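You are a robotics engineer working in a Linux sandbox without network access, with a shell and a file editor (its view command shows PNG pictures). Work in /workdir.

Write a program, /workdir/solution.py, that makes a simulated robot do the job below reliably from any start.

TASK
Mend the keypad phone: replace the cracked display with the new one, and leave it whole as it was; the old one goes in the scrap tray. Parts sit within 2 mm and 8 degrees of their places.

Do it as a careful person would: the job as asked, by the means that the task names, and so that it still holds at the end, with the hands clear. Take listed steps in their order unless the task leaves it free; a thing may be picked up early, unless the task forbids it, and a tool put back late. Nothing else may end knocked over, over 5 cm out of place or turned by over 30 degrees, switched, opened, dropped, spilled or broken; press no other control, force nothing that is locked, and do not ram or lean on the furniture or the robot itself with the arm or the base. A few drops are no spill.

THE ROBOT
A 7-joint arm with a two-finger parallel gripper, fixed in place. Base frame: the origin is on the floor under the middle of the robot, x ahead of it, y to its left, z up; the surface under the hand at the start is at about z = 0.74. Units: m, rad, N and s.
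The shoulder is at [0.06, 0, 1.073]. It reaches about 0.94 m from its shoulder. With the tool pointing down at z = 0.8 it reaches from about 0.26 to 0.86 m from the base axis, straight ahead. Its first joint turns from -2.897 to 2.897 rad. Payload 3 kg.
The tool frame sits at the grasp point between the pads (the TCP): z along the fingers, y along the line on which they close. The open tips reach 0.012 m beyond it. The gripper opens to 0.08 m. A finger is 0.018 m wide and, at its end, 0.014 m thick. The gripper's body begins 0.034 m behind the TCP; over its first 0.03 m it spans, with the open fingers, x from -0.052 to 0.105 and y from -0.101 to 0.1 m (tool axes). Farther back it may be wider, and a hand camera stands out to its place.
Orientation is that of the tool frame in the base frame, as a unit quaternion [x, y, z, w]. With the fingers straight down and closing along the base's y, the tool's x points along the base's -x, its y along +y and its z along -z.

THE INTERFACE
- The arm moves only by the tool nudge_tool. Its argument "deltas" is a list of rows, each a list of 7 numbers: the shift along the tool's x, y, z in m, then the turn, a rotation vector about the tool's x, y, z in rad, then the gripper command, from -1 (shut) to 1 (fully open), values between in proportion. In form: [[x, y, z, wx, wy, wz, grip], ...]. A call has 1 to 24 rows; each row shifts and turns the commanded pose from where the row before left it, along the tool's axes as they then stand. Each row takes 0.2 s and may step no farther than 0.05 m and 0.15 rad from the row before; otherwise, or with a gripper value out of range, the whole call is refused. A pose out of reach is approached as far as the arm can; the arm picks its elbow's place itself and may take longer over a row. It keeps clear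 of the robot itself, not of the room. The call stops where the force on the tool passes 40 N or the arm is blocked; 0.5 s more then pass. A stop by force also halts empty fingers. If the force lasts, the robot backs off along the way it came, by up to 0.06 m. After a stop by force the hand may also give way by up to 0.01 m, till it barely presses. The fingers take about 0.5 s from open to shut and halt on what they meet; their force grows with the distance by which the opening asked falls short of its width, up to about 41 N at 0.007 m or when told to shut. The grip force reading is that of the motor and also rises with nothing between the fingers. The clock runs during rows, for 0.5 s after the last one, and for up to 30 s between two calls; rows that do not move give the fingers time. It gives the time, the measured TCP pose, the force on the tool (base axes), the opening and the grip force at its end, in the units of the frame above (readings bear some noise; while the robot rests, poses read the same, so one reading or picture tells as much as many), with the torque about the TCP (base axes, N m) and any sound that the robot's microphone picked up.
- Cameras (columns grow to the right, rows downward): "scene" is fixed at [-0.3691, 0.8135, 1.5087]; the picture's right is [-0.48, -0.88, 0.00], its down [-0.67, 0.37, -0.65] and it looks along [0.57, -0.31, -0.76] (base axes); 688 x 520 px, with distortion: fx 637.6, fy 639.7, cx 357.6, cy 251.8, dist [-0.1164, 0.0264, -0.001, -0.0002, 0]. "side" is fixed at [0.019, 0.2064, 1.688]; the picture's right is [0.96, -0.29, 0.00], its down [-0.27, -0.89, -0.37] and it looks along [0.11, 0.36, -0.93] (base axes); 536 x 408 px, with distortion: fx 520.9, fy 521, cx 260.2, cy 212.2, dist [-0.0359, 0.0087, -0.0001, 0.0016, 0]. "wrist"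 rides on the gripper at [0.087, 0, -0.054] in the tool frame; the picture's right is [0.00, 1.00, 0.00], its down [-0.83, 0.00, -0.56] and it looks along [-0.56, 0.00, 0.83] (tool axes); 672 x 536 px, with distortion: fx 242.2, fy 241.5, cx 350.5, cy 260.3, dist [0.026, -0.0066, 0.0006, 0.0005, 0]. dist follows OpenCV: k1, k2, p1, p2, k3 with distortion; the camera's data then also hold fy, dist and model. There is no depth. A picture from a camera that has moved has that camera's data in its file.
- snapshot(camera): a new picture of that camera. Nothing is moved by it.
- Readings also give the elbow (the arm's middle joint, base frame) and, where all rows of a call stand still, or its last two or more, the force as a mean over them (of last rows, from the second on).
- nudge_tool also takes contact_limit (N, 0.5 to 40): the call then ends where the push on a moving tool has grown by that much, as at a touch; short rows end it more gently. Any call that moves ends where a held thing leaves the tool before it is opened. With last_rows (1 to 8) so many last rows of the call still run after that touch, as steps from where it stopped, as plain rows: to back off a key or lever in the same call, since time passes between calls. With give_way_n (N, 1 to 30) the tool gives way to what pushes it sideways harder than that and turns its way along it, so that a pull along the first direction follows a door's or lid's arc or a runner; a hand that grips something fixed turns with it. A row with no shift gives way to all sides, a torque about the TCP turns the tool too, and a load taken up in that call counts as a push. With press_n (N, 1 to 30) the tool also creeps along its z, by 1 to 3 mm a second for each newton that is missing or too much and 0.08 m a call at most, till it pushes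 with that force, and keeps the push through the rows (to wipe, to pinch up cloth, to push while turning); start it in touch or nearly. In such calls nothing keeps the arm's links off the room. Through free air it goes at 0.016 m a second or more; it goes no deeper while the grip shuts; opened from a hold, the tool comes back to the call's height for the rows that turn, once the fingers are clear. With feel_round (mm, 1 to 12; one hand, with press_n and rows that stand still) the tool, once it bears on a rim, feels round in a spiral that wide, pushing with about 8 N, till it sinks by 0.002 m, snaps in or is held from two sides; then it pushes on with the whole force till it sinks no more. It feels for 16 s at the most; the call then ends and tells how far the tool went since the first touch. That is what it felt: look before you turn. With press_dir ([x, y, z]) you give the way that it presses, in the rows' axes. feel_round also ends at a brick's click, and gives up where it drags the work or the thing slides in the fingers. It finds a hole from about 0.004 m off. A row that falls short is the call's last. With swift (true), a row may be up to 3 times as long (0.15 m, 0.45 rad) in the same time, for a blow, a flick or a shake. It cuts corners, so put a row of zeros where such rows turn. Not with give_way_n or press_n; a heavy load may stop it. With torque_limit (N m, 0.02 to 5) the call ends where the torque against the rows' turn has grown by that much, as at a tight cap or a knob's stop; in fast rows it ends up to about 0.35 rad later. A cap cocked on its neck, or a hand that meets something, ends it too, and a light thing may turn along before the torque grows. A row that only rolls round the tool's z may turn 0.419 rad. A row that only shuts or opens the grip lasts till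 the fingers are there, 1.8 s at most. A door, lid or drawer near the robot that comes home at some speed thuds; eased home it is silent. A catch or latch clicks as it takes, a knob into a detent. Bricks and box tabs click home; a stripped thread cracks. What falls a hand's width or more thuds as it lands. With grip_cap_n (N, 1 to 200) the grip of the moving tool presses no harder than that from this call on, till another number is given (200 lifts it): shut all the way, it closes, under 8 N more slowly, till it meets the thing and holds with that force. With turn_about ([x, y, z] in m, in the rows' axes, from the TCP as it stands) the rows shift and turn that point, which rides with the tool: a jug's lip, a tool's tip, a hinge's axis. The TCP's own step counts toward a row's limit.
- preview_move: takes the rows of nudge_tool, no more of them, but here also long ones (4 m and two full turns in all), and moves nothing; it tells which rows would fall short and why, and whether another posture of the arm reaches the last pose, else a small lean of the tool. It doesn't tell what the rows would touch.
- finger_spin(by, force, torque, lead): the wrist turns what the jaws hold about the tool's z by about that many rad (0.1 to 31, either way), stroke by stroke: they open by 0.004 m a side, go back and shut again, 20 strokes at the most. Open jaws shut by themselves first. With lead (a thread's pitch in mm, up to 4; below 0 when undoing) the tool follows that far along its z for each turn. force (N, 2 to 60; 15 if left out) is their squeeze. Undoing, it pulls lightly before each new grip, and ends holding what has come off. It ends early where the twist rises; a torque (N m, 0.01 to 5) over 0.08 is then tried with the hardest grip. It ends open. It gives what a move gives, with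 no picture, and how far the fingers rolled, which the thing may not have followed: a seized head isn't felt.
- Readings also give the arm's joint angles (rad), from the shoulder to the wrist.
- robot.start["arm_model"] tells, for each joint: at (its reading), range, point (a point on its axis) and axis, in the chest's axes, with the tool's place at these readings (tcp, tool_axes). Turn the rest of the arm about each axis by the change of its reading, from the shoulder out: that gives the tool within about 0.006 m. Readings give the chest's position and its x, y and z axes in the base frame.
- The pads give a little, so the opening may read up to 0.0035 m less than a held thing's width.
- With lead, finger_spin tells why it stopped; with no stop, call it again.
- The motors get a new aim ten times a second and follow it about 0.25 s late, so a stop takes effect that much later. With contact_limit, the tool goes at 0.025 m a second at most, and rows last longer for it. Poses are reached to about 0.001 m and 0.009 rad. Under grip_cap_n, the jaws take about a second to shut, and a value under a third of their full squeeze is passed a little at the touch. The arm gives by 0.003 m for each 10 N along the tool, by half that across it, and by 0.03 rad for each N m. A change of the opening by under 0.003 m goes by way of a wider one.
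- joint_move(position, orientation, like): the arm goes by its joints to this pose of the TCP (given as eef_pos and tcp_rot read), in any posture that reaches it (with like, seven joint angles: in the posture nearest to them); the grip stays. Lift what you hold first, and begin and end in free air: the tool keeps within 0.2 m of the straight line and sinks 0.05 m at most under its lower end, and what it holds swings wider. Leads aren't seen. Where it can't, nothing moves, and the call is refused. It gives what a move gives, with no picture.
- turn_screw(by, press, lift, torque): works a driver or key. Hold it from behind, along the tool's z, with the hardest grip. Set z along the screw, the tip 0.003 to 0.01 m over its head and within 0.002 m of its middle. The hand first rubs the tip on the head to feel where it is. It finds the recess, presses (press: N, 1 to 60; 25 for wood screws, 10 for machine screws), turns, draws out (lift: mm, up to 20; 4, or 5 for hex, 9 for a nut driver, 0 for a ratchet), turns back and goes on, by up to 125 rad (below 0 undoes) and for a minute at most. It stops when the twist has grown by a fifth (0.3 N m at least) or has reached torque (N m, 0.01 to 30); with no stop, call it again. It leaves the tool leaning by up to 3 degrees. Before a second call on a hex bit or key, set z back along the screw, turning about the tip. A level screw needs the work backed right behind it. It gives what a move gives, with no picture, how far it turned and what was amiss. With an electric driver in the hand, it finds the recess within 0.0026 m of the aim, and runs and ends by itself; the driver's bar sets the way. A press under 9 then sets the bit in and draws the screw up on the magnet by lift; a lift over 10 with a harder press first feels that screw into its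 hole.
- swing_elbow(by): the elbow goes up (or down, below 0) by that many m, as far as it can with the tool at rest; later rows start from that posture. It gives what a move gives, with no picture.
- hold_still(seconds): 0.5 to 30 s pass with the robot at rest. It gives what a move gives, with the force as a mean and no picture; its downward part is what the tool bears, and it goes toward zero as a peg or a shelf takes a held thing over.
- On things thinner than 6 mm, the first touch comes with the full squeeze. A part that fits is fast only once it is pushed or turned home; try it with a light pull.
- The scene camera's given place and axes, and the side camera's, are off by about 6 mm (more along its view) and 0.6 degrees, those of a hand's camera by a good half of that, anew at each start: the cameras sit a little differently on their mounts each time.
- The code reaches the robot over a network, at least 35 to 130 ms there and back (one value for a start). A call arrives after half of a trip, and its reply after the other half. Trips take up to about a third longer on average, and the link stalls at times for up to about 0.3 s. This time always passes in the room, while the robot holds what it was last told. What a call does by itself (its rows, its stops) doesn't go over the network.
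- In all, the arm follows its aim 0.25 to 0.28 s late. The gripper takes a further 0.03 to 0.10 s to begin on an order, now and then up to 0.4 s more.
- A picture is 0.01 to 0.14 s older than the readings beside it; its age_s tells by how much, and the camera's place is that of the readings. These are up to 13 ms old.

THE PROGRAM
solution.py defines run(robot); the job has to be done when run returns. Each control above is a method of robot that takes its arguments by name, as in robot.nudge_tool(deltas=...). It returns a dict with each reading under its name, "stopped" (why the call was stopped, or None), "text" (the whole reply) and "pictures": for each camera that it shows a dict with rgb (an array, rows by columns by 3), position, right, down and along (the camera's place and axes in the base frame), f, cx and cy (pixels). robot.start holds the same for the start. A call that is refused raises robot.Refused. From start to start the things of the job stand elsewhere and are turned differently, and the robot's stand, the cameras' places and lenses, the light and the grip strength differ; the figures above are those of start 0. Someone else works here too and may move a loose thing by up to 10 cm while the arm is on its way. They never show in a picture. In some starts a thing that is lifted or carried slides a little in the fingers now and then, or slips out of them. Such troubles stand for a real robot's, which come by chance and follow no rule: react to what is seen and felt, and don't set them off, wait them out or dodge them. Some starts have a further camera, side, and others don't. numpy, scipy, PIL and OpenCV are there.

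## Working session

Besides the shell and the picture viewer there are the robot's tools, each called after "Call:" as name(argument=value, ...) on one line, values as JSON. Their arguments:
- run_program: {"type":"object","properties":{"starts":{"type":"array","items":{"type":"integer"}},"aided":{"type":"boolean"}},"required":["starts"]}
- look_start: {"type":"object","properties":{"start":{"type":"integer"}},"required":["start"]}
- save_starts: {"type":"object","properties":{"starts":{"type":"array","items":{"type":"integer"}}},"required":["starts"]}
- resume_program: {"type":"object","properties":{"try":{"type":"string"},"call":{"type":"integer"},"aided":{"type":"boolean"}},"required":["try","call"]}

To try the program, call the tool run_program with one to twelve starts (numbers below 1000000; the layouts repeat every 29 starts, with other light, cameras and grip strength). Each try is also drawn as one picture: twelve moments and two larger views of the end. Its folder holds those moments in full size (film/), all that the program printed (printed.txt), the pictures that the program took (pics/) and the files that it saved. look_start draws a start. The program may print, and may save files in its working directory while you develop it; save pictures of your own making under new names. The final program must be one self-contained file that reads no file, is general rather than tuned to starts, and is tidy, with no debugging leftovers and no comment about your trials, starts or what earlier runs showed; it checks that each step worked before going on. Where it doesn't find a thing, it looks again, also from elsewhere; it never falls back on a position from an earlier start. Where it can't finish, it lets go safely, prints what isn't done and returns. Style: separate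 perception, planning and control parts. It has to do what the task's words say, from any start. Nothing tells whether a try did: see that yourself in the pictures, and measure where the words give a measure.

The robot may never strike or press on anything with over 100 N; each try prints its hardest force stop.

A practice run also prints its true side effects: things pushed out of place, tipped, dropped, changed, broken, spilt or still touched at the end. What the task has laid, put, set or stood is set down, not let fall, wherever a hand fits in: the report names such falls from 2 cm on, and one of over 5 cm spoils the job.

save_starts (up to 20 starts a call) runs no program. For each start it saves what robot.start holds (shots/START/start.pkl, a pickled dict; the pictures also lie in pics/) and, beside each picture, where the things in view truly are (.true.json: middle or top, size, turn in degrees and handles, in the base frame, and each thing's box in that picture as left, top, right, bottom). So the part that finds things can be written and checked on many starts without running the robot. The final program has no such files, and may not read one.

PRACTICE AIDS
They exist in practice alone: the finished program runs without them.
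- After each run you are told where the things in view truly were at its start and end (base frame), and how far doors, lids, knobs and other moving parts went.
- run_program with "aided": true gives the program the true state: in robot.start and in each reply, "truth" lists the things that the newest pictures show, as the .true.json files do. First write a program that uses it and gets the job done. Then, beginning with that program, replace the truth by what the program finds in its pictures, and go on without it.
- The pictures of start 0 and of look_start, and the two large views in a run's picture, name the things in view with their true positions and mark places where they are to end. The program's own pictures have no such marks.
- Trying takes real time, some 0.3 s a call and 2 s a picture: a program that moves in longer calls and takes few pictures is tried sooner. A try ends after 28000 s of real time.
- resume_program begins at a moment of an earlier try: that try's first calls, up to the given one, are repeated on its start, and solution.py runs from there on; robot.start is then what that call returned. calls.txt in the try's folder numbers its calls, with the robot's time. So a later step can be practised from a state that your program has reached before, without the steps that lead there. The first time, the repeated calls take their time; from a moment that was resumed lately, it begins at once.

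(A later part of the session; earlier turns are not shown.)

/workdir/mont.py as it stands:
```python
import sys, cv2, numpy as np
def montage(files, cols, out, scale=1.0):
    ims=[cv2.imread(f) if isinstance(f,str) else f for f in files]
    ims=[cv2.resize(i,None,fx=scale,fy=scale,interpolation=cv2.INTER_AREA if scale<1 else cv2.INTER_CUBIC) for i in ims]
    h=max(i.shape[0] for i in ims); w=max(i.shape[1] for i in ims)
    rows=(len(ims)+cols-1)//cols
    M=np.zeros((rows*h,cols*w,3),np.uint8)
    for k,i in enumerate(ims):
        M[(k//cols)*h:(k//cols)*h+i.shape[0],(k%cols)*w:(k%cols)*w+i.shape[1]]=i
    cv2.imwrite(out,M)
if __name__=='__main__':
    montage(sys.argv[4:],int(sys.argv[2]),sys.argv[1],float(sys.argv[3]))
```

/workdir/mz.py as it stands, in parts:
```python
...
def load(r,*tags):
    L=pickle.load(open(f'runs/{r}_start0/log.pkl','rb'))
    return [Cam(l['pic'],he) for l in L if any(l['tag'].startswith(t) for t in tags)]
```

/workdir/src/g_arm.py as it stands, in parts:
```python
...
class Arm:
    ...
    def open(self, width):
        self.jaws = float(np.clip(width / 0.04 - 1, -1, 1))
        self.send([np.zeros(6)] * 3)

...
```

```bash
cd /workdir && cat src/i_job.py; cat harness.py dv.py
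```

```text
# -------------------------------------------------------------------- the job

class Job:
    """Takes the phone apart, scraps the old display and builds the phone up again, looking after each step."""

    def __init__(self, robot):
        self.robot, self.arm, self.vision = robot, Arm(robot), Vision(robot.start)
        self.hand = Hand(self.arm)
        self.phone = self.rest = self.tray = None
        self.pictures = []
        self.places = {}
        self.homes = {}
        self.riding = dict(RIDERS)
        self.done = []

    # Looking

    def snapshot(self, camera='wrist'):
        shot = self.robot.snapshot(camera=camera)['pictures'][camera]
        return self.vision.picture(camera, shot, self.arm.reading)

    def look_from(self, views):
        self.pictures = []
        for view in views:
            self.hand.travel(view, rest=2)
            self.pictures.append(self.snapshot())
        return self.pictures

    def glimpses(self):
        """Pictures of the room: those of the start, then new ones from other places."""
        start = self.robot.start
        yield [self.vision.picture(camera, shot, start) for camera, shot in start['pictures'].items()]
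        for view in search_views():
            self.arm.move(*route(self.arm.aim, view, view[2, 3]), rest=2)
            yield [self.snapshot(camera) for camera in start['pictures']]

    def find_bench(self):
        for pictures in self.glimpses():
            score, rough = max((find_phone(picture) for picture in pictures), key=lambda found: found[0])
            if score < 0.45:
                continue
            view = first_view(rough)
            self.arm.move(*route(self.arm.aim, view, max(1.0, self.arm.aim[2, 3])), rest=2)
            picture = self.snapshot()
            rough = self.vision.place_phone(picture, rough)
            if rough is None:
                continue
            views = calibration_views(rough, self.vision.mount.pose)
            found = self.vision.calibrate([picture] + self.look_from(views), rough)
            if found:
                self.phone, self.rest = found
                self.places = {name: self.phone for name in PARTS if name != 'new display'}
                return
        raise Stuck('the phone is not to be seen')

    def find_tray(self):
        for views in overviews(self.phone):
            for body in self.vision.candidates('tray', self.look_from(views), self.phone, [self.rest[2, 3]]):
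                if body.match > 0.55:
                    self.tray = level(*body.pose[:2, 3], self.rest[2, 3], yaw_of(body.pose))
                    return
        raise Stuck('the scrap tray is not to be seen')

    def is_right_one(self, name, T):
        return PARTS[name].shape != 'display' or (crack_level(self.pictures, T) > 6) == (name == 'old display')

    def guesses(self, name):
        """Where the overview just taken shows the part."""
        part = PARTS[name]
        heights = self.rest[2, 3] + np.array([0.003, PEDESTAL_TOP, 0.03]) - part.middle[2]
        bodies = self.vision.candidates(part.shape, self.pictures, self.phone, heights)
        return [body.pose for body in bodies if self.is_right_one(name, body.pose)][:3]

    def inspect(self, name, guess):
        """Looks closely where the part is thought to be; tells whether it is there."""
        body = self.vision.locate(PARTS[name].shape, self.look_from(close_views(PARTS[name], guess)), guess)
        if body.match < 0.65 or not self.is_right_one(name, body.pose):
            return False
        self.places[name] = body.pose
        return True

    def find(self, name):
        if name in self.places and self.inspect(name, self.places[name]):
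            return self.places[name]
        for views in overviews(self.phone):
            self.look_from(views)
            if any(self.inspect(name, guess) for guess in self.guesses(name)):
                return self.places[name]
        raise Stuck(f'the {name} is not to be seen')

    def look_at_held(self):
        """Measures how the part sits in the fingers."""
        picture = self.snapshot()
        body = self.vision.locate_held(self.hand.part.shape, picture, self.hand.hold)
        if body.match < 0.55:
            raise Mishap('it does not show between the fingers')
        self.hand.hold = inverse(picture.tool) @ body.pose

    # Steps

    def take(self, name):
        """Lifts a part from where it was just seen."""
        part = PARTS[name]
        self.hand.grasp(part, self.places[name])
        self.hand.lift()
        self.look_at_held()

    def leave(self, name, T):
        self.places[name] = T
        if name in self.riding:
            self.places[self.riding[name]] = T

    def is_near(self, name, T, shift, height, turn):
        moved, turned = PARTS[name].offset(T, self.places[name])
        return np.abs(moved[:2]).max() < shift and abs(moved[2]) < height and np.linalg.norm(turned) < turn

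    def set_aside(self, name):
        part, spot = PARTS[name], self.rest @ PARTS[name].aside
        self.homes.setdefault(part.shape, self.find(name))
        if self.is_near(name, spot, 0.01, 0.002, 10 * DEG):
            return True
        self.take(name)
        self.leave(name, self.hand.lay(spot @ inverse(self.hand.hold)))
        return False

    def scrap(self, name):
        part, hand = PARTS[name], self.hand
        self.homes.setdefault(part.shape, self.find(name))
        if in_tray(self.tray, apply(self.places[name], part.middle), 0.012) and \
                apply(self.places[name], part.middle)[2] < self.tray[2, 3] + 0.01:
            return True
        self.take(name)
        for _ in range(3):
            goal = over_tray(self.tray, part, hand.hold, self.phone)
            self.look_from([raised(goal, 0.06)])
            tray = self.vision.locate('tray', self.pictures, self.tray)
            if tray.match > 0.45 and np.linalg.norm(tray.pose[:2, 3] - self.tray[:2, 3]) < 0.004:
                self.look_at_held()
                self.leave(name, hand.lay(over_tray(self.tray, part, hand.hold, self.phone)))
                return False
            self.find_tray()
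        raise Stuck('the scrap tray does not stay in its place')

    def is_home(self, name):
        part = PARTS[name]
        if name in RIDERS.values():
            return self.is_near(name, self.phone, 0.8 * MM, 0.8 * MM, 6 * DEG) and \
                abs(part.offset(self.phone, self.places[name])[1][1]) < 1.8 * DEG
        return self.is_near(name, self.homes[part.shape], 0.9 * MM, 0.45 * MM, 1.5 * DEG) and \
            (self.arm.latched or not part.snaps)

    def install(self, name):
        part, hand = PARTS[name], self.hand
        self.find(name)
        if self.is_home(name):
            return True
        self.take(name)
        sx, sy = part.corner
        for corner in ((sx, sy), (-sx, sy), (sx, sy)):
            over = self.phone @ inverse(hand.hold)
            hand.travel(at_height(over, hand.carry_height(over)), rest=2)
            self.look_at_held()
            if hand.tuck(self.phone, corner):
                self.leave(name, hand.release())
                return False
            hand.lift()
        raise Mishap('it does not go into its seat')

    def recover(self, name):
        """Empties the hand after a mishap."""
        hand = self.hand
        if hand.holding:
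            spot = self.rest @ (PARTS[name].aside if PARTS[name].aside is not None else SPARE_SPOT)
            self.leave(name, hand.lay(spot @ inverse(hand.hold)))
            return
        if hand.part is not None:
            self.leave(name, hand.held_pose)
            hand.part = None
        self.arm.open(min(0.08, max(self.arm.opening, PARTS[name].width) + 0.006))
        hand.withdraw()

    def carry_out(self, step, name, tries=7):
        """Repeats a step till its own look finds it done."""
        for _ in range(tries):
            try:
                if step(name):
                    self.done.append(name)
                    return
            except Mishap as mishap:
                print(f'The {name}: {mishap}; trying again.')
                self.recover(name)
        raise Stuck(f'the {name} cannot be brought to its place')

    def mend(self):
        self.find_bench()
        self.find_tray()
        self.places.update({'new display': guess for guess in self.guesses('new display')[:1]})
        for name in ('cover', 'keypad', 'frame'):
            self.carry_out(self.set_aside, name)
        self.carry_out(self.scrap, 'old display')
        for name in BUILD:
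            self.carry_out(self.install, name)

    def stand_back(self):
        self.hand.withdraw()
        if self.phone is not None:
            self.hand.travel(first_view(self.phone))


SPARE_SPOT = pose((-0.04, -0.045, REST_TOP))


def run(robot):
    job = Job(robot)
    try:
        job.mend()
        print('The phone is mended.')
    except (Stuck, Mishap, robot.Refused) as trouble:
        print(f'Not done: {trouble}.')
    job.stand_back()
import glob,pickle,sys,time,traceback,os
for f in sorted(glob.glob(os.environ.get('SRC','/workdir/src')+'/[a-z]_*.py')): exec(compile(open(f).read(),f,'exec'))
np.set_printoptions(suppress=True,linewidth=200,precision=2)
def show(T): return np.r_[T[:3,3]*1000,turn_of(T)/DEG]
class Recorder:
    def __init__(s,robot,verbose=False):
        s.r=robot; s.start=robot.start; s.Refused=robot.Refused; s.last=robot.start; s.log=[]; s.tag=''; s.T={}; s.verbose=verbose; s.n=0; s.upd(robot.start)
    def upd(s,r):
        for t in r.get('truth') or []: s.T[t['name']]=t
    def snapshot(s,camera):
        r=s.r.snapshot(camera=camera); s.upd(r); s.n+=1
        pic=dict(r['pictures'][camera]); pic['rgb']=cv2.imencode('.png',np.asarray(pic['rgb']))[1]
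        s.log.append(dict(tag=s.tag,n=s.n,cam=camera,pic=pic,state={k:v for k,v in s.last.items() if k not in('pictures','truth','text')},truth=r.get('truth')))
        return r
    def __getattr__(s,name):
        f=getattr(s.r,name)
        def g(**k):
            r=f(**k); s.n+=1
            if 'eef_pos' in r:
                s.last=r
                if s.verbose or r.get('heard') or (r['stopped'] and 'changed by as much' not in r['stopped']): s.say(f"      #{s.n} {len(k.get('deltas',()))} { {a:b for a,b in k.items() if a!='deltas'} or ''}")
            return r
        return g
    def say(s,tag):
        L=s.last
        print(tag,np.array(L['eef_pos'])*1000,'F',L.get('mean force',L['contact_force']),'op',L['opening'],L['gripper_force'],(L['stopped'] or '')[:150],L.get('heard') or '','t',L['time_s'])
    def truth(s,*names):
        for n in names:
            t=s.T.get(n)
            if t: print('      truth',n,(t.get('centre'),t.get('yaw'),t.get('tilt'),t.get('foot_top_z')))
    def save(s): pickle.dump(s.log,open('log.pkl','wb'))
TN={'cover':'front cover','keypad':'keypad','rocker':'menu rocker','frame':'display frame','speaker':'ear speaker','old display':'cracked display','new display':'new display'}
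def offs(part,A,B):
    a,b=part.offset(A,B); return np.r_[a*1000,b/DEG]
def spy(obj,name,after=None,before=None):
    f=getattr(obj,name)
    def g(*a,**k):
        c=before(*a,**k) if before else None
        r=f(*a,**k)
        if after: after(r,c,*a,**k)
        return r
    setattr(obj,name,g)
def instrument(job,R):
    V,H,A=job.vision,job.hand,job.arm
    shape={p.shape:p for p in PARTS.values()}
    def st(kind):
        def f(name): R.tag=f'{kind} {name}'; print(f'== {kind} {name} #{R.n} t={R.last["time_s"]} pic {len(R.log)}')
        return f
    for k in ('set_aside','scrap','install','recover'): spy(job,k,before=st(k))
    spy(V,'place_phone',lambda r,c,*a: print('place_phone',None if r is None else show(r)))
    spy(V,'calibrate',lambda r,c,*a: print('calibrate',r and [show(T) for T in r],'mount',show(inverse(V.mount.given)@V.mount.pose),'digits',len(V.shapes['keypad'])))
    def loc(r,c,sh,pics,guess):
        p=shape.get(sh)
        if p is None: print('   locate',sh,show(r.pose),'m %.2f'%r.match); return
        o=offs(p,job.phone,r.pose); home=np.abs(o[:3]).max()<6
        print('   locate',sh,'vs phone' if home else 'vs guess',o if home else offs(p,guess,r.pose),'m %.2f'%r.match,'' if home else r.middle*1000, 'crack %.1f'%crack_level(pics,r.pose) if sh=='display' else '')
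    spy(V,'locate',loc)
    spy(job,'inspect',lambda r,c,name,g: R.truth(TN[name]))
    spy(V,'locate_held',lambda r,c,sh,p,hold: print('   held',sh,'vs prior',offs(shape[sh],p.tool@hold,r.pose),'m %.2f'%r.match,'op',A.opening))
    spy(V,'candidates',lambda r,c,sh,*a: print('   candidates',sh,[(round(b.match,2),np.round(b.middle*1000).tolist(),round(yaw_of(b.pose)/DEG)) for b in r[:4]]))
    spy(H,'grasp',lambda r,c,part,T: R.say(f'   grasp #{R.n} miss {show(inverse(T@part.grip)@A.pose)}'))
    spy(H,'slide',lambda r,c,*a,**k: print('      slide',offs(H.part,job.phone,H.held_pose),'F',A.force))
    spy(H,'tuck',lambda r,c,*a: print('   tuck',a[1],r,f'#{R.n}'))
    spy(H,'lay',lambda r,c,goal: print('   lay',show(r),'miss',show(inverse(goal)@r@inverse(H.hold)),f'#{R.n}'))
def dev_run(robot,body=None):
    R=Recorder(robot); job=Job(R); instrument(job,R); t=time.time()
    try:
        try:
            (body or Job.mend)(job); print('MENDED')
        except (Stuck,Mishap,robot.Refused) as e: print('NOT DONE',repr(e))
        job.stand_back()
    except Exception: traceback.print_exc(file=sys.stdout)
    finally:
        R.save(); pickle.dump(dict(phone=job.phone,rest=job.rest,tray=job.tray,places=job.places,homes=job.homes,mount=job.vision.mount.pose,given=job.vision.mount.given,shapes=job.vision.shapes),open('state.pkl','wb'))
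        print('calls',R.n,'pics',len(R.log),'sim',R.last['time_s'],'real %.0f'%(time.time()-t))
def resume_run(robot,run,body):
    d=glob.glob(f'/workdir/runs/{run}*')[0]; st=pickle.load(open(d+'/state.pkl','rb'))
    S=pickle.load(open(f'/workdir/shots/{int(d.split("start")[1])%29}/start.pkl','rb'))
    class Rb:
        def __init__(s): s.start=dict(robot.start,pictures=S['pictures']); s.Refused=robot.Refused
        def __getattr__(s,n): return getattr(robot,n)
    def go(job):
        V=job.vision; V.mount.given=st['given']; V.mount.pose=st['mount']; V.shapes['keypad']=st['shapes']['keypad']
        job.phone,job.rest,job.tray,job.homes=st['phone'],st['rest'],st['tray'],st['homes']; job.R=job.robot
        body(job,st)
    dev_run(Rb(),go)
from harness import *
from mont import montage
import re
def logs(run):
    d=glob.glob(f'/workdir/runs/{run}*')[0]; s=int(d.split('start')[1])
    L=pickle.load(open(d+'/log.pkl','rb')); st=pickle.load(open(d+'/state.pkl','rb'))
    S=pickle.load(open(f'/workdir/shots/{s%29}/start.pkl','rb'))
    V=Vision(S); V.mount.given=st['given']; V.mount.pose=st['mount'].copy(); V.shapes['keypad']=st['shapes']['keypad']
    P=[]
    for l in L:
        l['pic']['rgb']=cv2.imdecode(l['pic']['rgb'],-1); p=V.picture(l['cam'],l['pic'],l['state']); p.tag=l['tag']; p.n=l['n']; p.truth=l['truth']; P.append(p)
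    return V,P,st
def draw(pic,bodies,scale=4,pad=15,size=None):
    U=[b.outline(pic) for b in bodies]; uv=np.vstack([u[1] for u in U])
    if not len(uv): return np.zeros((10,10,3),np.uint8)
    lo=np.maximum(uv.min(0)-pad,0).astype(int); hi=(uv.max(0)+pad).astype(int)
    im=pic.rgb[lo[1]:hi[1],lo[0]:hi[0],::-1].astype(np.uint8)
    if size: scale=size/max(im.shape[:2])
    im=cv2.resize(im,None,fx=scale,fy=scale,interpolation=cv2.INTER_CUBIC)
    for b,(pts,uv,n,rows) in zip(bodies,U):
        if not len(rows): continue
        o,s=find_edges(pic,uv,n,b.edges[rows,6:],2)
        for p,oo,ss in zip(uv,o,s):
            q=((p-lo+0.5)*scale-0.5)*16
            cv2.circle(im,(int(q[0]),int(q[1])),20,(0,255,0) if abs(oo)<0.8 and ss>2.9 else (255,0,255),-1,cv2.LINE_AA,4)
    return im
def bgr(p): return p.rgb[...,::-1].astype(np.uint8)
def tune(name,sets,reach=2.5):
    for si,E in enumerate(EDGES[name]):
        b=Body(E,np.eye(4),np.zeros(6)); rec=[]
        for T,pics in sets:
            b.pose=T
            for p in pics:
                pts,uv,n,rows=b.outline(p)
                if not len(rows): continue
                o,s=find_edges(p,uv,n,E[rows,6:],reach)
                out=np.c_[E[rows,4:6],np.zeros(len(rows))]
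                jd=np.sum((p.project(apply(T,pts+out*MM))-uv)*n,1); jz=np.sum((p.project(apply(T,pts+[0,0,MM]))-uv)*n,1)
                front=(pts[:,2]!=E[rows,2])
                rec.append(np.c_[E[rows,4:6],o,s,jd,jz,front])
        rec=np.vstack(rec)
        sides=dict(N=(0,1),S=(0,-1),E=(1,0),W=(-1,0)) if np.all(np.abs(E[:,4]*E[:,5])<1e-9) else dict(O=None)
        for k,nv in sides.items():
            r=rec if nv is None else rec[(rec[:,0]==nv[0])&(rec[:,1]==nv[1])]
            if not len(r): continue
            A=np.c_[r[:,4],r[:,5]*(1-r[:,6]),r[:,5]*r[:,6]]; x=np.zeros(3); w0=np.clip((r[:,3]-2)/6,0,1)
            for sc in (2,1,.6,.4,.4,.4):
                w=w0/(1+((r[:,2]-A@x)/sc)**2)**2; x=np.linalg.solve(A.T@(A*w[:,None])+np.eye(3)*1,A.T@(w*r[:,2]))
            e=np.abs(r[:,2]-A@x); f=r[:,6]>0; g=(e<.5)&(w0>.15)
            print(name,si,k,'d,top,foot',x,'n back/front',(~f).sum(),f.sum(),'inl %.2f %.2f'%(g[~f].sum()/max(1,(~f).sum()),g[f].sum()/max(1,f.sum())),'str %.0f %.0f'%(np.median(r[~f,3]) if (~f).any() else 0,np.median(r[f,3]) if f.any() else 0))
```

```bash
cd /workdir && ls runs | tail -20; cat runs/017_start1/printed.txt | cut -c1-220 | head -220
```

```text
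003_start0
004_start0
005_start0
006_start0
007_start0
008_start0
009_start0
010_start0
011_start0
012_start0
013_start0
014_start0
015_start0
016_start0
017_start1
017_start23
017_start5
018_start5
019_start5
place_phone [ 453.73 -421.67  767.21   -0.     -0.    -90.04]
calibrate [array([ 449.67, -419.99,  769.51,    0.  ,    0.  ,  -89.72]), array([ 434.16, -264.7 ,  739.89,    0.  ,    0.  ,  -89.73])] mount [ 0.28 -1.8  -4.9   0.12  0.32 -0.14] digits 263
   candidates tray [(np.float64(0.54), [499.0, -574.0, 761.0], 89)]
   candidates tray [(np.float64(0.69), [506.0, -574.0, 761.0], -90), (np.float64(0.47), [507.0, -588.0, 761.0], 91)]
   candidates display [(np.float64(0.8), [320.0, -546.0, 757.0], -97), (np.float64(0.47), [319.0, -543.0, 749.0], -97), (np.float64(0.45), [413.0, -412.0, 777.0], -90)]
== set_aside cover #30 t=49.8 pic 15
   locate cover vs phone [ 0.08 -0.09  0.28  0.1   0.23  0.01] m 0.87  
      truth front cover ([0.45, -0.42, 0.774], -90.0, 0, [0.77, 0.778])
   grasp #42 miss [ 0.66  0.12  0.29 -0.11 -0.02  0.06] [ 448.9 -420.   783.4] F [2.35, 1.75, -0.01] op 0.0499 32.6   t 80.1
      #43 8  [ 448.6 -420.9  790.9] F [0.3, -1.0, -0.1] op 0.0499 32.9  pop t 82.3
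   held cover vs prior [-0.01  0.39 -0.29  0.23 -0.13  0.08] m 0.90 op 0.0499
   lay [ 490.14 -299.43  753.09   -0.1     0.25  -89.69] miss [-0.86 -0.02 -0.21 -0.1   0.22 -0.04] #50
== set_aside cover #50 t=92.9 pic 18
   locate cover vs guess [ 0.39 -0.25 -0.65  0.46 -0.03 -0.01] m 0.94 [ 489.86 -299.83  760.11] 
      truth front cover ([0.49, -0.3, 0.757], -90.0, 0, [0.753, 0.761])
== set_aside keypad #54 t=97.8 pic 20
   locate keypad vs phone [-0.26 -0.29  0.13  0.07  0.23  0.1 ] m 0.97  
      truth keypad ([0.422, -0.42, 0.774], -90.0, 0, [0.77, 0.778])
   grasp #63 miss [-0.64 -0.28 -0.36  0.23  0.07 -0.19] [ 422.5 -420.2  785.2] F [0.05, -0.02, 0.03] op 0.0389 18.4   t 112.0
   held keypad vs prior [ 0.02 -0.    0.16  0.05 -0.    0.19] m 0.96 op 0.0389
   lay [ 552.66 -224.09  752.72    0.12    0.05  -89.58] miss [ 0.82 -0.05  0.19 -0.11 -0.05 -0.14] #71
== set_aside keypad #71 t=125.3 pic 23
   locate keypad vs guess [ 0.2   0.1  -0.11  0.01 -0.23 -0.02] m 0.97 [ 524.05 -224.48  760.97] 
      truth keypad ([0.526, -0.224, 0.757], -90.0, 0, [0.753, 0.761])
== set_aside frame #75 t=130.2 pic 25
   locate frame vs phone [ 0.12 -0.06 -0.09  0.16  0.21  0.16] m 0.92  
      truth display frame ([0.475, -0.42, 0.773], -90.0, 0, [0.77, 0.775])
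   grasp #85 miss [-0.73  0.15 -0.08 -0.02  0.05  0.22] [ 472.3 -419.9  783.4] F [-0.02, 0.14, -0.03] op 0.039 18.5   t 145.7
      #86 8  [ 471.8 -420.1  789.8] F [-0.4, 0.8, 0.5] op 0.039 19.0  pop t 147.9
   held frame vs prior [ 0.03 -0.09  0.53 -0.11 -0.1   0.09] m 0.91 op 0.039
   lay [ 317.11 -265.11  744.75    0.11    0.1   -89.68] miss [ 0.05  0.14  0.14 -0.13 -0.   -0.05] #93
== set_aside frame #93 t=158.8 pic 28
   locate frame vs guess [ 0.23  0.05  0.25 -0.81 -0.42  0.01] m 0.95 [ 337.01 -265.2   749.9 ] 
      truth display frame ([0.343, -0.265, 0.748], -90.0, 0, [0.745, 0.75])
== scrap old display #97 t=163.7 pic 30
   locate display vs phone [ 0.16 -0.58  0.41 -0.21  0.41 -0.03] m 0.86  crack 38.1
      truth cracked display ([0.471, -0.42, 0.772], -90.0, 0, [0.77, 0.774])
   grasp #106 miss [-0.35 -0.25 -0.19 -0.05 -0.21  0.02] [ 471.  -420.4  784.3] F [0.03, 0.08, -0.03] op 0.0349 18.2   t 177.8
   held display vs prior [ 0.12 -0.04 -0.02 -0.06 -0.62  0.07] m 0.91 op 0.0349
   locate tray [ 505.93 -575.08  739.55   -0.12    0.05  -89.69] m 0.74
   held display vs prior [-0.01  0.01  0.07  0.21 -0.09  0.05] m 0.90 op 0.0349
   lay [ 483.61 -576.28  744.21   -0.26   -0.49  -89.65] miss [ 0.27 -1.69 -0.1  -0.23 -0.    0.05] #117
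== scrap old display #117 t=193.5 pic 35
   locate display vs guess [-0.08  0.78 -0.8   0.07  0.56 -0.03] m 0.92 [ 505.88 -576.07  747.67] crack 36.3
      truth cracked display ([0.506, -0.576, 0.746], -90.0, 0, [0.744, 0.748])
== install new display #121 t=198.4 pic 37
   locate display vs guess [-0.6   0.15 -0.08  0.38 -0.48  0.02] m 0.98 [ 320.   -545.11  756.64] crack 3.3
      truth new display ([0.32, -0.545, 0.755], -98.0, 0, [0.753, 0.757])
   grasp #135 miss [-1.53 -0.73  0.64 -0.03  0.1  -0.31] [ 321.4 -546.   766. ] F [0.04, 0.06, 0.35] op 0.0351 18.2   t 218.1
   held display vs prior [ 0.12  0.67  0.7   0.17 -1.93  0.19] m 0.89 op 0.0351
   held display vs prior [ 0.06 -0.6   0.45 -0.25 -0.61 -0.11] m 0.90 op 0.0351
      slide [ 0.95  0.21  3.27 -2.12  1.82  0.19] F [-0.84  0.94  1.73]
      slide [-0.01  1.49  2.59  0.04  0.21 -0.21] F [-0.78  0.05  2.08]
      slide [ 0.14  0.92  2.48  0.15 -0.02 -0.21] F [1.24 2.49 6.16]
      slide [ 0.24 -0.83  2.39 -0.07 -0.48  0.02] F [-0.05  0.57  3.03]
      slide [ 0.26 -0.71  2.49  0.04 -0.13 -0.21] F [-1.43  1.81  5.85]
   tuck (1, 1) False #149
   held display vs prior [ 0.01 -0.33  0.23 -0.16 -0.13  0.01] m 0.91 op 0.0351
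      slide [ 0.46 -0.15  2.58 -2.08 -2.09 -0.27] F [-2.54 -0.39  3.06]
      slide [-1.29  1.12  2.61  0.11 -0.38 -0.09] F [-0.71  0.63  2.47]
      slide [-0.89  1.22  2.51  0.11 -0.38 -0.09] F [-1.17  3.63  5.86]
      slide [ 1.08 -0.87  2.71  0.23 -0.26  0.02] F [0.2  0.81 3.  ]
      slide [ 0.53 -0.74  2.72 -0.12 -0.03 -0.09] F [-2.08 -0.33  6.19]
   tuck (-1, 1) False #162
   held display vs prior [ 0.01 -0.12  0.08 -0.05 -0.03  0.02] m 0.91 op 0.0351
      slide [-0.12  0.59  3.78 -1.89  1.67 -0.14] F [-1.01  1.4   3.15]
      slide [ 1.22  1.62  2.61 -0.29  0.06 -0.06] F [ 0.23 -0.02  2.25]
      slide [ 0.97  1.24  2.69  0.29 -0.17  0.15] F [ 3.22 -1.58  5.54]
      slide [-0.21 -1.2   2.79  0.07 -0.29  0.38] F [0.03 0.66 3.25]
      slide [ 0.02 -0.8   2.69  0.06 -0.4   0.27] F [-2.5   1.67  5.78]
   tuck (1, 1) False #175
The new display: it does not go into its seat; trying again.
== recover new display #177 t=300.6 pic 43
   lay [ 388.57 -224.99  753.08    0.     -0.1   -89.56] miss [ 0.38  0.39 -8.21  0.06 -0.06 -0.17] #181
== install new display #181 t=307.6 pic 43
   locate display vs guess [ 0.21  1.01 -3.49 12.51 -0.05 -0.03] m 0.86 [ 410.17 -225.03  753.71] crack 2.0
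      truth new display ([0.411, -0.225, 0.752], -90.0, 13, [0.745, 0.758])
   grasp #196 miss [ 0.07  0.23  0.36  0.05 -0.17 -0.05] [ 408.  -224.8  763.1] F [-0.11, 0.11, 0.17] op 0.0351 18.3   t 326.5
   held display vs prior [ 0.02 -0.46  0.24  0.51  0.3  -0.07] m 0.90 op 0.0351
   held display vs prior [ 0.01 -0.05  0.04 -0.   -0.2   0.01] m 0.91 op 0.0351
      slide [-0.06 -0.28  2.18 -2.35  2.28 -0.01] F [-3.52  1.99  2.31]
      slide [ 0.48 -0.2   0.84 -0.29 -0.01 -0.11] F [-2.96 -0.41  1.83]
      slide [ 0.48 -0.17  0.74 -0.17 -0.01 -0.11] F [-3.49  0.61  5.84]
      slide [-0.29 -0.27  0.64 -0.17 -0.13 -0.11] F [-2.72 -1.2   2.06]
      slide [-0.32 -0.34  0.54 -0.06 -0.01 -0.11] F [-2.48  0.69  5.96]
   tuck (1, 1) True #212
== install new display #215 t=360.1 pic 47
   locate display vs phone [-0.22  0.16  0.21  0.08  0.06 -0.04] m 0.95  crack 2.2
      truth new display ([0.471, -0.42, 0.772], -90.0, 0, [0.77, 0.774])
== install frame #219 t=365.0 pic 49
   locate frame vs guess [ 0.08  0.23 -0.27  0.2  -0.02 -0.03] m 0.94 [ 337.21 -265.28  749.62] 
      truth display frame ([0.343, -0.265, 0.748], -90.0, 0, [0.745, 0.75])
   grasp #231 miss [-0.27 -0.29  0.43 -0.09 -0.03 -0.04] [ 339.8 -265.5  758.2] F [-0.06, 0.04, 0.18] op 0.0386 18.7   t 382.5
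   held frame vs prior [ 0.14 -0.11  0.64  0.2  -1.35  0.49] m 0.96 op 0.0386
   held frame vs prior [-0.01 -0.08  0.09 -0.05 -0.15  0.03] m 0.87 op 0.0386
      slide [ 0.03 -0.7   1.88 -2.01  1.72 -0.2 ] F [ 1.09 -5.08  2.09]
      slide [-0.04 -0.92  1.55 -0.31 -0.25 -0.1 ] F [ 1.56 -5.98  2.12]
      #247 10 {'press_n': 12} [ 471.4 -420.2  782.7] F [-2.69, -0.33, 12.03] op 0.0389 19.2  snap t 407.6
      slide [ 0.16 -0.82  0.45 -0.31 -0.25 -0.1 ] F [-2.69 -0.33 12.03]
   tuck (1, 1) True #247
      #248 2  [ 471.3 -420.3  782.8] F [-1.0, -2.0, 4.5] op 0.0389 19.1  pop t 408.6
== install frame #250 t=411.6 pic 53
   locate frame vs phone [ 0.14 -0.42  0.1  -0.32 -0.21  0.04] m 0.91  
      truth display frame ([0.475, -0.42, 0.773], -90.0, 0, [0.77, 0.775])
   grasp #261 miss [-1.07 -0.04 -0.5  -0.21  0.03 -0.02] [ 472.4 -420.   784. ] F [0.12, -0.04, 0.22] op 0.0389 19.5   t 427.0
   held frame vs prior [ 0.01 -0.3   0.29 -0.04  0.2  -0.24] m 0.93 op 0.0389
   held frame vs prior [-0.01 -0.1   0.09 -0.02 -0.    0.03] m 0.92 op 0.0389
      slide [-0.77 -0.79  1.53 -1.89  1.81 -0.15] F [ 0.01 -0.3   2.  ]
      #273 11 {'press_n': 2.5} [ 472.3 -419.8  784. ] F [-0.03, -3.24, 2.2] op 0.0389 19.0  snap t 443.8
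      slide [-0.03 -0.87  0.47 -0.17 -0.03 -0.26] F [-0.03 -3.24  2.2 ]
      slide [ 0.05 -0.87  0.37 -0.17  0.09 -0.26] F [-4.53  1.88 12.11]
   tuck (1, 1) True #274
== install frame #277 t=450.1 pic 57
   locate frame vs phone [-0.02 -0.31  0.32  0.06 -0.26 -0.01] m 0.89  
      truth display frame ([0.475, -0.42, 0.773], -90.0, 0, [0.77, 0.775])
== install speaker #281 t=455.1 pic 59
   locate speaker vs phone [ 0.03 -0.14  0.18 -0.71 -0.21  0.25] m 1.00  
      truth ear speaker ([0.499, -0.42, 0.774], -89.0, 0, [0.772, 0.776])
== install keypad #285 t=460.9 pic 61
   locate keypad vs guess [-0.16  0.12  0.1   0.01 -0.14  0.02] m 0.95 [ 524.18 -224.3   761.07] 
      truth keypad ([0.526, -0.224, 0.757], -90.0, 0, [0.753, 0.761])
   grasp #299 miss [ 0.07 -0.14  0.39 -0.03 -0.16  0.08] [ 525.3 -224.4  767.5] F [0.24, -0.05, 0.36] op 0.0391 19.0   t 480.1
   held keypad vs prior [ 0.07  0.28  0.28  0.1  -0.94  0.14] m 0.89 op 0.0391
   held keypad vs prior [ 0.01 -0.22  0.13 -0.15 -0.09 -0.  ] m 0.94 op 0.0391
      slide [ 0.23 -0.45  1.51  1.9   1.82 -0.05] F [ 0.49 -0.02  2.43]
      slide [ 0.36 -0.78  0.69  0.17  0.11  0.08] F [2.21 1.7  1.99]
      slide [ 0.32 -0.74  0.58 -0.06 -0.12 -0.03] F [-1.5   1.29  5.3 ]
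   tuck (1, -1) True #311
== install keypad #314 t=504.7 pic 65
   locate keypad vs phone [ 0.33 -0.42  0.25 -0.11  0.16 -0.1 ] m 0.97  
      truth keypad ([0.422, -0.42, 0.774], -90.0, 0, [0.77, 0.778])
== install rocker #318 t=509.6 pic 67
   locate rocker vs phone [ 0.38 -0.4   0.07  1.45 -0.24 -0.24] m 0.96  
      truth menu rocker ([0.438, -0.42, 0.777], -90.0, 0, [0.775, 0.78])
== install cover #322 t=515.5 pic 69
   locate cover vs guess [-0.09  0.07 -0.03 -0.05 -0.11 -0.03] m 0.94 [ 489.93 -299.72  760.08] 
      truth front cover ([0.49, -0.3, 0.757], -90.0, 0, [0.753, 0.761])
   grasp #333 miss [-0.28 -0.28  0.52 -0.16  0.07 -0.08] [ 490.2 -300.   765.8] F [0.19, -0.09, -0.09] op 0.0495 32.9   t 531.5
   held cover vs prior [ 0.39  1.23  0.97 -0.01 -2.25  0.07] m 0.86 op 0.0495
   held cover vs prior [-0.02 -0.08  0.04 -0.03 -0.67 -0.02] m 0.89 op 0.0495
      slide [ 0.61  0.24  1.42 -0.72  1.55  0.13] F [ 2.4  -4.08  1.74]
      slide [ 0.6  -0.14  1.12 -0.15  0.17  0.23] F [ 3.14 -6.28  2.82]
      #345 8 {'press_n': 12} [ 448.7 -420.8  782.4] F [-1.15, -1.43, 11.71] op 0.0498 33.0  snap t 551.5
      slide [ 0.61 -0.04  0.52  0.3  -0.29 -0.02] F [-1.15 -1.43 11.71]
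   tuck (1, 1) True #345
== install cover #348 t=555.5 pic 73
   locate cover vs phone [ 0.26 -0.15  0.15  0.31 -0.04  0.01] m 0.91  
      truth front cover ([0.45, -0.42, 0.774], -90.0, 0, [0.77, 0.778])
MENDED
calls 354 pics 75 sim 563.1 real 616
```

View /workdir/start0/pics/000_wrist.png

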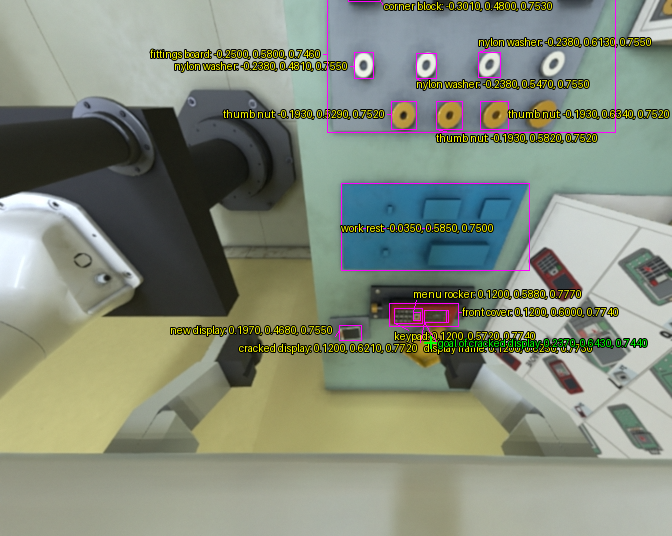

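```bash
cd /workdir && cat solution.py; cat runs/019_start5/printed.txt | cut -c1-200 | head -50; cat t9.py | head -50; cat t3.py
```

```text
import sys; sys.path.insert(0,'/workdir')
from harness import *
def body(job,st):
    a,h=job.arm,job.hand; ph=at_height(job.phone,0.77); rest=at_height(job.rest,0.74)
    def probe(label,F,x,y,z,w,turn=0):
        g=F@level(x*MM,y*MM,z*MM+FINGERTIP,turn)@DOWN
        h.withdraw()
        if w==0: a.shut(10)
        else: a.open(w*MM)
        h.travel(raised(g,0.005)); a.move(raised(g,-0.008),step=0.001,contact_limit=1.5,rest=0); a.move(a.aim,rest=6,press_n=2)
        print('%-16s tips %.2f'%(label,((inverse(F)@a.pose)[2,3]-FINGERTIP)*1000),'xy',(inverse(F)@a.pose)[:2,3]*1000,'F',a.force,'M',a.reading['ft_torque'],'op',a.opening)
    # probe('mat',rest,-45,-25,5,0); probe('frame ped',rest,-40,15,13,0); probe('rocker ped',rest,35,-60,13,0); probe('speaker ped',rest,-40,-60,13,0)
    # probe('board',ph,0,-27.5,1,0)
    for w in (35,38,40,42,44,46,50,56): probe(f'y21.5 w{w}',ph,0,21.5,3,w)
    for w in (39,42,46,50): probe(f'y-27.5 w{w}',ph,0,-27.5,4,w)
    for w in (49,56): probe(f'y0 w{w}',ph,0,0,3,w)
    for y in (8,35): probe(f'y{y} w35',ph,0,y,3,35)
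    for w in (16,22): probe(f'y55.5 w{w}',ph,0,55.5,4,w)
def run(robot): resume_run(robot,'017_start5',body)
y21.5 w35        tips 1.25 xy [ 0.59 22.59] F [ 0.08 -1.8   2.24] M [-0.05, 0.07, -0.02] op 0.0351
y21.5 w38        tips 1.15 xy [-0.71 21.99] F [-0.86 -0.61  2.12] M [-0.05, -0.03, -0.02] op 0.0379
y21.5 w40        tips -0.15 xy [ 0.09 22.19] F [-0.06 -0.29  2.  ] M [0.0, 0.06, 0.0] op 0.04
y21.5 w42        tips 0.05 xy [-0.71 20.09] F [ 0.16 -0.16  2.16] M [-0.04, 0.06, 0.01] op 0.0419
y21.5 w44        tips -0.05 xy [ 0.19 21.49] F [0.11 0.03 2.02] M [-0.03, 0.0, -0.02] op 0.0435
y21.5 w46        tips -0.15 xy [-0.81 21.29] F [ 0.2  -0.44  2.14] M [-0.02, 0.04, -0.01] op 0.0455
y21.5 w50        tips -0.25 xy [-0.51 19.99] F [-0.89 -0.47  2.03] M [-0.03, -0.02, -0.02] op 0.0496
y21.5 w56        tips -11.15 xy [-0.71 20.19] F [ 0.17 -0.07  0.13] M [0.01, -0.03, 0.0] op 0.0558
y-27.5 w39       tips 1.65 xy [ -0.65 -27.11] F [-0.47  0.58  2.48] M [0.0, 0.01, 0.04] op 0.0386
y-27.5 w42       tips 1.85 xy [  0.55 -26.61] F [-0.19 -0.32  2.23] M [0.01, 0.06, 0.03] op 0.0418
y-27.5 w46       tips -0.15 xy [  0.65 -27.81] F [-0.62 -0.3   2.05] M [0.0, 0.0, 0.0] op 0.0454
y-27.5 w50       tips -0.05 xy [ -0.15 -27.11] F [-0.46 -0.43  2.2 ] M [-0.02, 0.0, -0.01] op 0.0495
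y0 w49           tips -0.05 xy [0.57 0.79] F [-0.04  0.5   2.2 ] M [0.0, 0.04, -0.01] op 0.0497
y0 w56           tips -11.05 xy [-0.63 -1.01] F [ 0.22  0.19 -0.15] M [0.0, 0.01, 0.02] op 0.0557
y8 w35           tips 1.15 xy [0.18 7.49] F [-0.79 -0.42  2.35] M [-0.03, 0.03, -0.01] op 0.0349
y35 w35          tips 1.35 xy [ 1.5  35.49] F [ 0.   -0.53  1.81] M [-0.01, 0.06, 0.0] op 0.0349
y55.5 w16        tips 1.75 xy [ 0.22 55.49] F [-0.17 -0.75  2.28] M [0.03, -0.03, 0.05] op 0.0157
y55.5 w22        tips 1.95 xy [ 0.52 55.69] F [-0.44 -0.51  2.07] M [-0.04, 0.06, 0.02] op 0.0219
MENDED
calls 92 pics 0 sim 358.1 real 81
from dv import *
ims=[]
for run in ('017_start23','017_start1','017_start5'):
    V,P,st=logs(run); first=lambda tag:[p for p in P if p.tag==tag]
    cal=P[:8]; over=P[8:11]; close=first('set_aside cover')[:2]
    for label,pics,fixz in (('cal',cal,0),('cal+over',cal+over,0),('all',cal+over+close,0),('all fix',cal+over+close,1)):
        V.mount.pose=st['mount'].copy(); T=st['phone'].copy(); R=st['rest'].copy()
        if fixz: T[2,3]=0.77
        ph=Body(V.shapes['phone'],T,(0.01,0.01,0 if fixz else 0.005,0.001,0.001,0.05)); rs=Body(V.shapes['rest'],R,(0.01,0.01,0.005,0.001,0.001,0.05))
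        fit([ph,rs],pics,(4,3,2,2,2),mount_slack=[0.005]*3+[0.01]*3)
        print(run,label,show(ph.pose),show(rs.pose),'%.2f %.2f'%(ph.match,rs.match),show(inverse(V.mount.given)@V.mount.pose))
        T=level(*ph.pose[:3,3],yaw_of(ph.pose))
        for tag,n in (('set_aside cover','cover'),('set_aside keypad','keypad'),('set_aside frame','frame'),('scrap old display','old display')):
            b=V.locate(PARTS[n].shape,first(tag)[:2],T); print('      ',n,offs(PARTS[n],T,b.pose),'%.2f'%b.match)
    tr=Body(V.shapes['tray'],st['tray'],[.003]*3+[0,0,.05]); fit([tr],[p for p in P if p.tag=='' or p.tag.startswith('scrap')])
    ims+=[draw(p,[tr],size=400) for p in over+first('scrap old display')[3:4]]
montage(ims,4,'v/a.png')
from dv import *
import json
def truth(s):
    out={}
    for f in glob.glob(f'shots/{s}/pics/*.true.json'):
        d=json.load(open(f))
        for t in (d if isinstance(d,list) else d.get('things',d)): out[t['name']]=t
    return out
if __name__=='__main__':
  print(json.load(open(glob.glob('shots/0/pics/*scene.true.json')[0])).__repr__()[:900])
  for s in range(29):
    S=pickle.load(open(f'shots/{s}/start.pkl','rb')); t=truth(s)
    g=lambda n: (np.array(t[n].get('centre',t[n].get('top')))[:2],t[n].get('yaw')) if n in t else None
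    print(s,np.array(S['eef_pos']),np.array(S['tcp_rot']),np.array(S['joint angles']),list(S['pictures']),g('front cover'),g('new display'),g('scrap'))
  montage([f'shots/{s}/pics/000_scene.png' for s in range(1,16)],5,'v/a.png',0.55)
  montage([f'shots/{s}/pics/000_scene.png' for s in range(16,29)],5,'v/b.png',0.55)
```

```bash
cd /workdir && grep -v truth runs/017_start23/printed.txt | cut -c1-200; python - <<'E'
import json,glob
for s in range(29):
    f=glob.glob(f'/workdir/shots/{s}/pics/*scene*.true.json')
    d=json.load(open(f[0]))
    d=d if isinstance(d,list) else d.get('things',d)
    print(s,[(t['name'],t.get('centre'),t.get('yaw')) for t in d if t['name'] in('front cover','new display','scrap tray')])
E
```

```text
place_phone [567.6  553.31 765.29   0.     0.    -0.03]
calibrate [array([569.97, 549.65, 769.53,   0.  ,   0.  ,   0.18]), array([414.8 , 534.28, 739.71,   0.  ,   0.  ,   0.24])] mount [-1.89  1.01 -5.61  0.42 -0.11 -0.22] digits 259
   candidates tray [(np.float64(0.64), [684.0, 604.0, 762.0], -147), (np.float64(0.52), [701.0, 615.0, 756.0], -146), (np.float64(0.49), [668.0, 593.0, 756.0], 34)]
   candidates display [(np.float64(0.86), [679.0, 435.0, 757.0], 36), (np.float64(0.53), [574.0, 531.0, 775.0], 88)]
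== set_aside cover #22 t=37.0 pic 11
   locate cover vs phone [ 0.05  0.03  0.14  0.19 -0.08 -0.02] m 0.93  
   grasp #31 miss [ 0.53  0.1  -0.33 -0.08  0.03  0.08] [569.9 549.1 783.9] F [-0.74, 0.16, -0.06] op 0.0497 29.6   t 63.2
      #32 8  [570.8 548.2 789.2] F [0.0, -0.4, 0.4] op 0.0498 30.2  pop t 65.4
   held cover vs prior [ 0.03  0.16 -0.26  0.05  0.09  0.06] m 0.91 op 0.0498
   lay [450.03 589.49 752.51   0.05   0.09   0.14] miss [-0.05 -0.49  0.2  -0.09 -0.05  0.1 ] #39
== set_aside cover #39 t=75.7 pic 14
   locate cover vs guess [ 0.14 -0.27 -0.1   0.17 -0.04  0.08] m 0.97 [450.18 589.19 760.07] 
== set_aside keypad #43 t=80.7 pic 16
   locate keypad vs phone [ 0.05 -0.21  0.3  -0.03  0.02  0.08] m 0.94  
   grasp #53 miss [ 0.65  0.02 -0.17 -0.22  0.05 -0.06] [570.1 521.3 785.2] F [0.03, 0.08, -0.21] op 0.0393 17.0   t 96.3
   held keypad vs prior [ 0.07 -0.02  0.04  0.05 -0.34  0.06] m 0.93 op 0.0393
   lay [375.32 654.11 752.35  -0.03  -0.1    0.38] miss [-0.5  -1.07  0.33  0.1   0.04 -0.14] #61
== set_aside keypad #61 t=109.5 pic 19
   locate keypad vs guess [ 0.21 -0.47  0.31  0.06 -0.19 -0.04] m 0.96 [375.68 624.93 761.06] 
== set_aside frame #65 t=114.4 pic 21
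   locate frame vs phone [-0.1  -0.29  0.26 -0.37  0.1   0.13] m 0.93  
   grasp #76 miss [ 0.05 -0.28  0.59 -0.38 -0.05  0.15] [570.1 571.4 783.1] F [-0.12, 0.06, -0.3] op 0.0391 16.9   t 130.9
      #77 8  [569.2 571.2 789.4] F [-0.4, 0.2, -0.3] op 0.0391 17.1  pop t 133.1
   held frame vs prior [ 0.14 -0.36  0.06 -0.09 -0.54  0.09] m 0.97 op 0.0391
   lay [414.83 419.44 745.02   0.07  -0.05   0.25] miss [-2.14  0.48 -0.34  0.05 -0.07 -0.02] #84
== set_aside frame #84 t=144.3 pic 24
   locate frame vs guess [-0.02 -0.08 -0.1  -1.07 -0.19  0.03] m 0.94 [414.7  439.22 749.85] 
== scrap old display #88 t=149.3 pic 26
   locate display vs phone [ 0.27 -0.49  0.45 -0.32  0.03  0.09] m 0.94  crack 27.4
   grasp #102 miss [ 0.15 -0.12 -0.33 -0.14  0.17 -0.05] [570.3 570.6 784.5] F [-0.81, -0.51, -0.05] op 0.0352 16.8   t 168.9
   held display vs prior [ 0.1   0.61  0.17  0.42 -0.11 -0.15] m 0.86 op 0.0352
   locate tray [ 687.16  604.98  739.63    0.01   -0.75 -145.96] m 0.84
   held display vs prior [-0.01 -0.04  0.02 -0.15  0.08  0.08] m 0.94 op 0.0352
   lay [685.04 604.47 758.28  -9.82 -23.1  132.05] miss [ 0.47 -0.55  0.01 -0.09  0.05  0.24] #113
== scrap old display #113 t=187.0 pic 31
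   locate display vs guess [-0.05  4.7  -4.93  1.83 -0.97 -0.2 ] m 0.58 [667.56 587.62 748.75] crack 25.6
   candidates display [(np.float64(0.77), [679.0, 435.0, 757.0], 36), (np.float64(0.51), [670.0, 591.0, 747.0], 134), (np.float64(0.49), [375.0, 623.0, 757.0], 2), (np.float64(0.48), [415.0, 440.0, 75
   locate display vs guess [-0.58 -2.56 -0.52  0.7   0.83 -1.19] m 0.48 [374.4  620.2  756.04] crack 25.2
   candidates display [(np.float64(0.96), [679.0, 435.0, 757.0], 36), (np.float64(0.74), [670.0, 591.0, 747.0], 134), (np.float64(0.63), [378.0, 618.0, 761.0], 90), (np.float64(0.58), [415.0, 441.0, 7
   locate display vs guess [ 1.89  0.44 -2.71  0.84  2.07 -0.02] m 0.41 [377.16 619.74 758.48] crack 23.3
   locate display vs guess [-6.67 -5.35 -2.54 -2.96  1.68 -1.52] m 0.29 [375.16 616.   770.52] crack 15.3
   locate display vs guess [ 6.1   2.63 -2.8  -2.23  2.4  -0.89] m 0.43 [374.63 623.09 755.5 ] crack 22.9
NOT DONE Stuck('the old display is not to be seen')
calls 150 pics 48 sim 277.9 real 316
0 [('new display', [0.197, 0.468, 0.755], 8.0), ('front cover', [0.12, 0.6, 0.774], 0.0)]
1 [('new display', [0.32, -0.545, 0.755], -98.0), ('front cover', [0.45, -0.42, 0.774], -90.0)]
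2 [('new display', [0.457, 0.488, 0.755], -6.0), ('front cover', [0.27, 0.55, 0.774], 0.0), ('scrap tray', [0.425, 0.605, 0.751], 0.0)]
3 [('new display', [0.656, 0.428, 0.755], 33.0), ('front cover', [0.47, 0.5, 0.774], 0.0)]
4 [('new display', [0.69, 0.336, 0.755], 24.0), ('front cover', [0.57, 0.45, 0.774], 0.0)]
5 [('new display', [0.702, 0.387, 0.755], 19.0), ('front cover', [0.57, 0.45, 0.774], 0.0)]
6 [('new display', [0.666, 0.347, 0.755], 26.0), ('front cover', [0.57, 0.45, 0.774], 0.0)]
7 [('new display', [0.664, 0.336, 0.755], -5.0), ('front cover', [0.52, 0.45, 0.774], 0.0)]
8 [('new display', [0.665, 0.418, 0.755], 13.0), ('front cover', [0.52, 0.5, 0.774], 0.0)]
9 [('new display', [0.643, 0.42, 0.755], 14.0), ('front cover', [0.52, 0.55, 0.774], 0.0)]
10 [('new display', [0.289, 0.592, 0.755], 15.0), ('front cover', [0.12, 0.7, 0.774], 0.0)]
11 [('new display', [0.634, 0.434, 0.755], 33.0), ('front cover', [0.52, 0.55, 0.774], 0.0)]
12 [('new display', [0.632, 0.434, 0.755], -14.0), ('front cover', [0.47, 0.55, 0.774], 0.0), ('scrap tray', [0.613, 0.59, 0.751], 106.0)]
13 [('new display', [0.632, 0.38, 0.755], -29.0), ('front cover', [0.52, 0.5, 0.774], 0.0)]
14 [('new display', [0.546, 0.319, 0.755], 13.0), ('front cover', [0.47, 0.45, 0.774], 0.0)]
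15 [('new display', [0.664, 0.416, 0.755], -28.0), ('front cover', [0.47, 0.5, 0.774], 0.0), ('scrap tray', [0.625, 0.555, 0.751], 0.0)]
16 [('new display', [0.39, 0.58, 0.755], -27.0), ('front cover', [0.27, 0.65, 0.774], 0.0)]
17 [('new display', [0.646, 0.466, 0.755], 2.0), ('front cover', [0.47, 0.55, 0.774], 0.0)]
18 [('new display', [0.453, 0.474, 0.755], 7.0), ('front cover', [0.37, 0.55, 0.774], 0.0), ('scrap tray', [0.525, 0.605, 0.751], 0.0)]
19 [('new display', [0.553, 0.402, 0.755], 26.0), ('front cover', [0.37, 0.5, 0.774], 0.0)]
20 [('new display', [0.61, 0.418, 0.755], 6.0), ('front cover', [0.47, 0.55, 0.774], 0.0)]
21 [('new display', [0.522, 0.586, 0.755], -1.0), ('front cover', [0.27, 0.55, 0.774], 0.0)]
22 [('new display', [0.576, 0.388, 0.755], 24.0), ('front cover', [0.42, 0.45, 0.774], 0.0)]
23 [('new display', [0.679, 0.434, 0.755], 36.0), ('front cover', [0.57, 0.55, 0.774], 0.0)]
24 [('new display', [0.318, 0.465, 0.755], -9.0), ('front cover', [0.22, 0.6, 0.774], 0.0)]
25 [('new display', [0.674, 0.192, 0.755], -8.0), ('front cover', [0.651, 0.339, 0.774], -45.0)]
26 [('new display', [0.548, 0.341, 0.755], -23.0), ('front cover', [0.42, 0.45, 0.774], 0.0)]
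27 [('new display', [0.542, 0.403, 0.755], -8.0), ('front cover', [0.42, 0.5, 0.774], 0.0)]
28 [('new display', [0.614, 0.251, 0.755], -41.0), ('front cover', [0.58, 0.41, 0.774], -45.0)]
```

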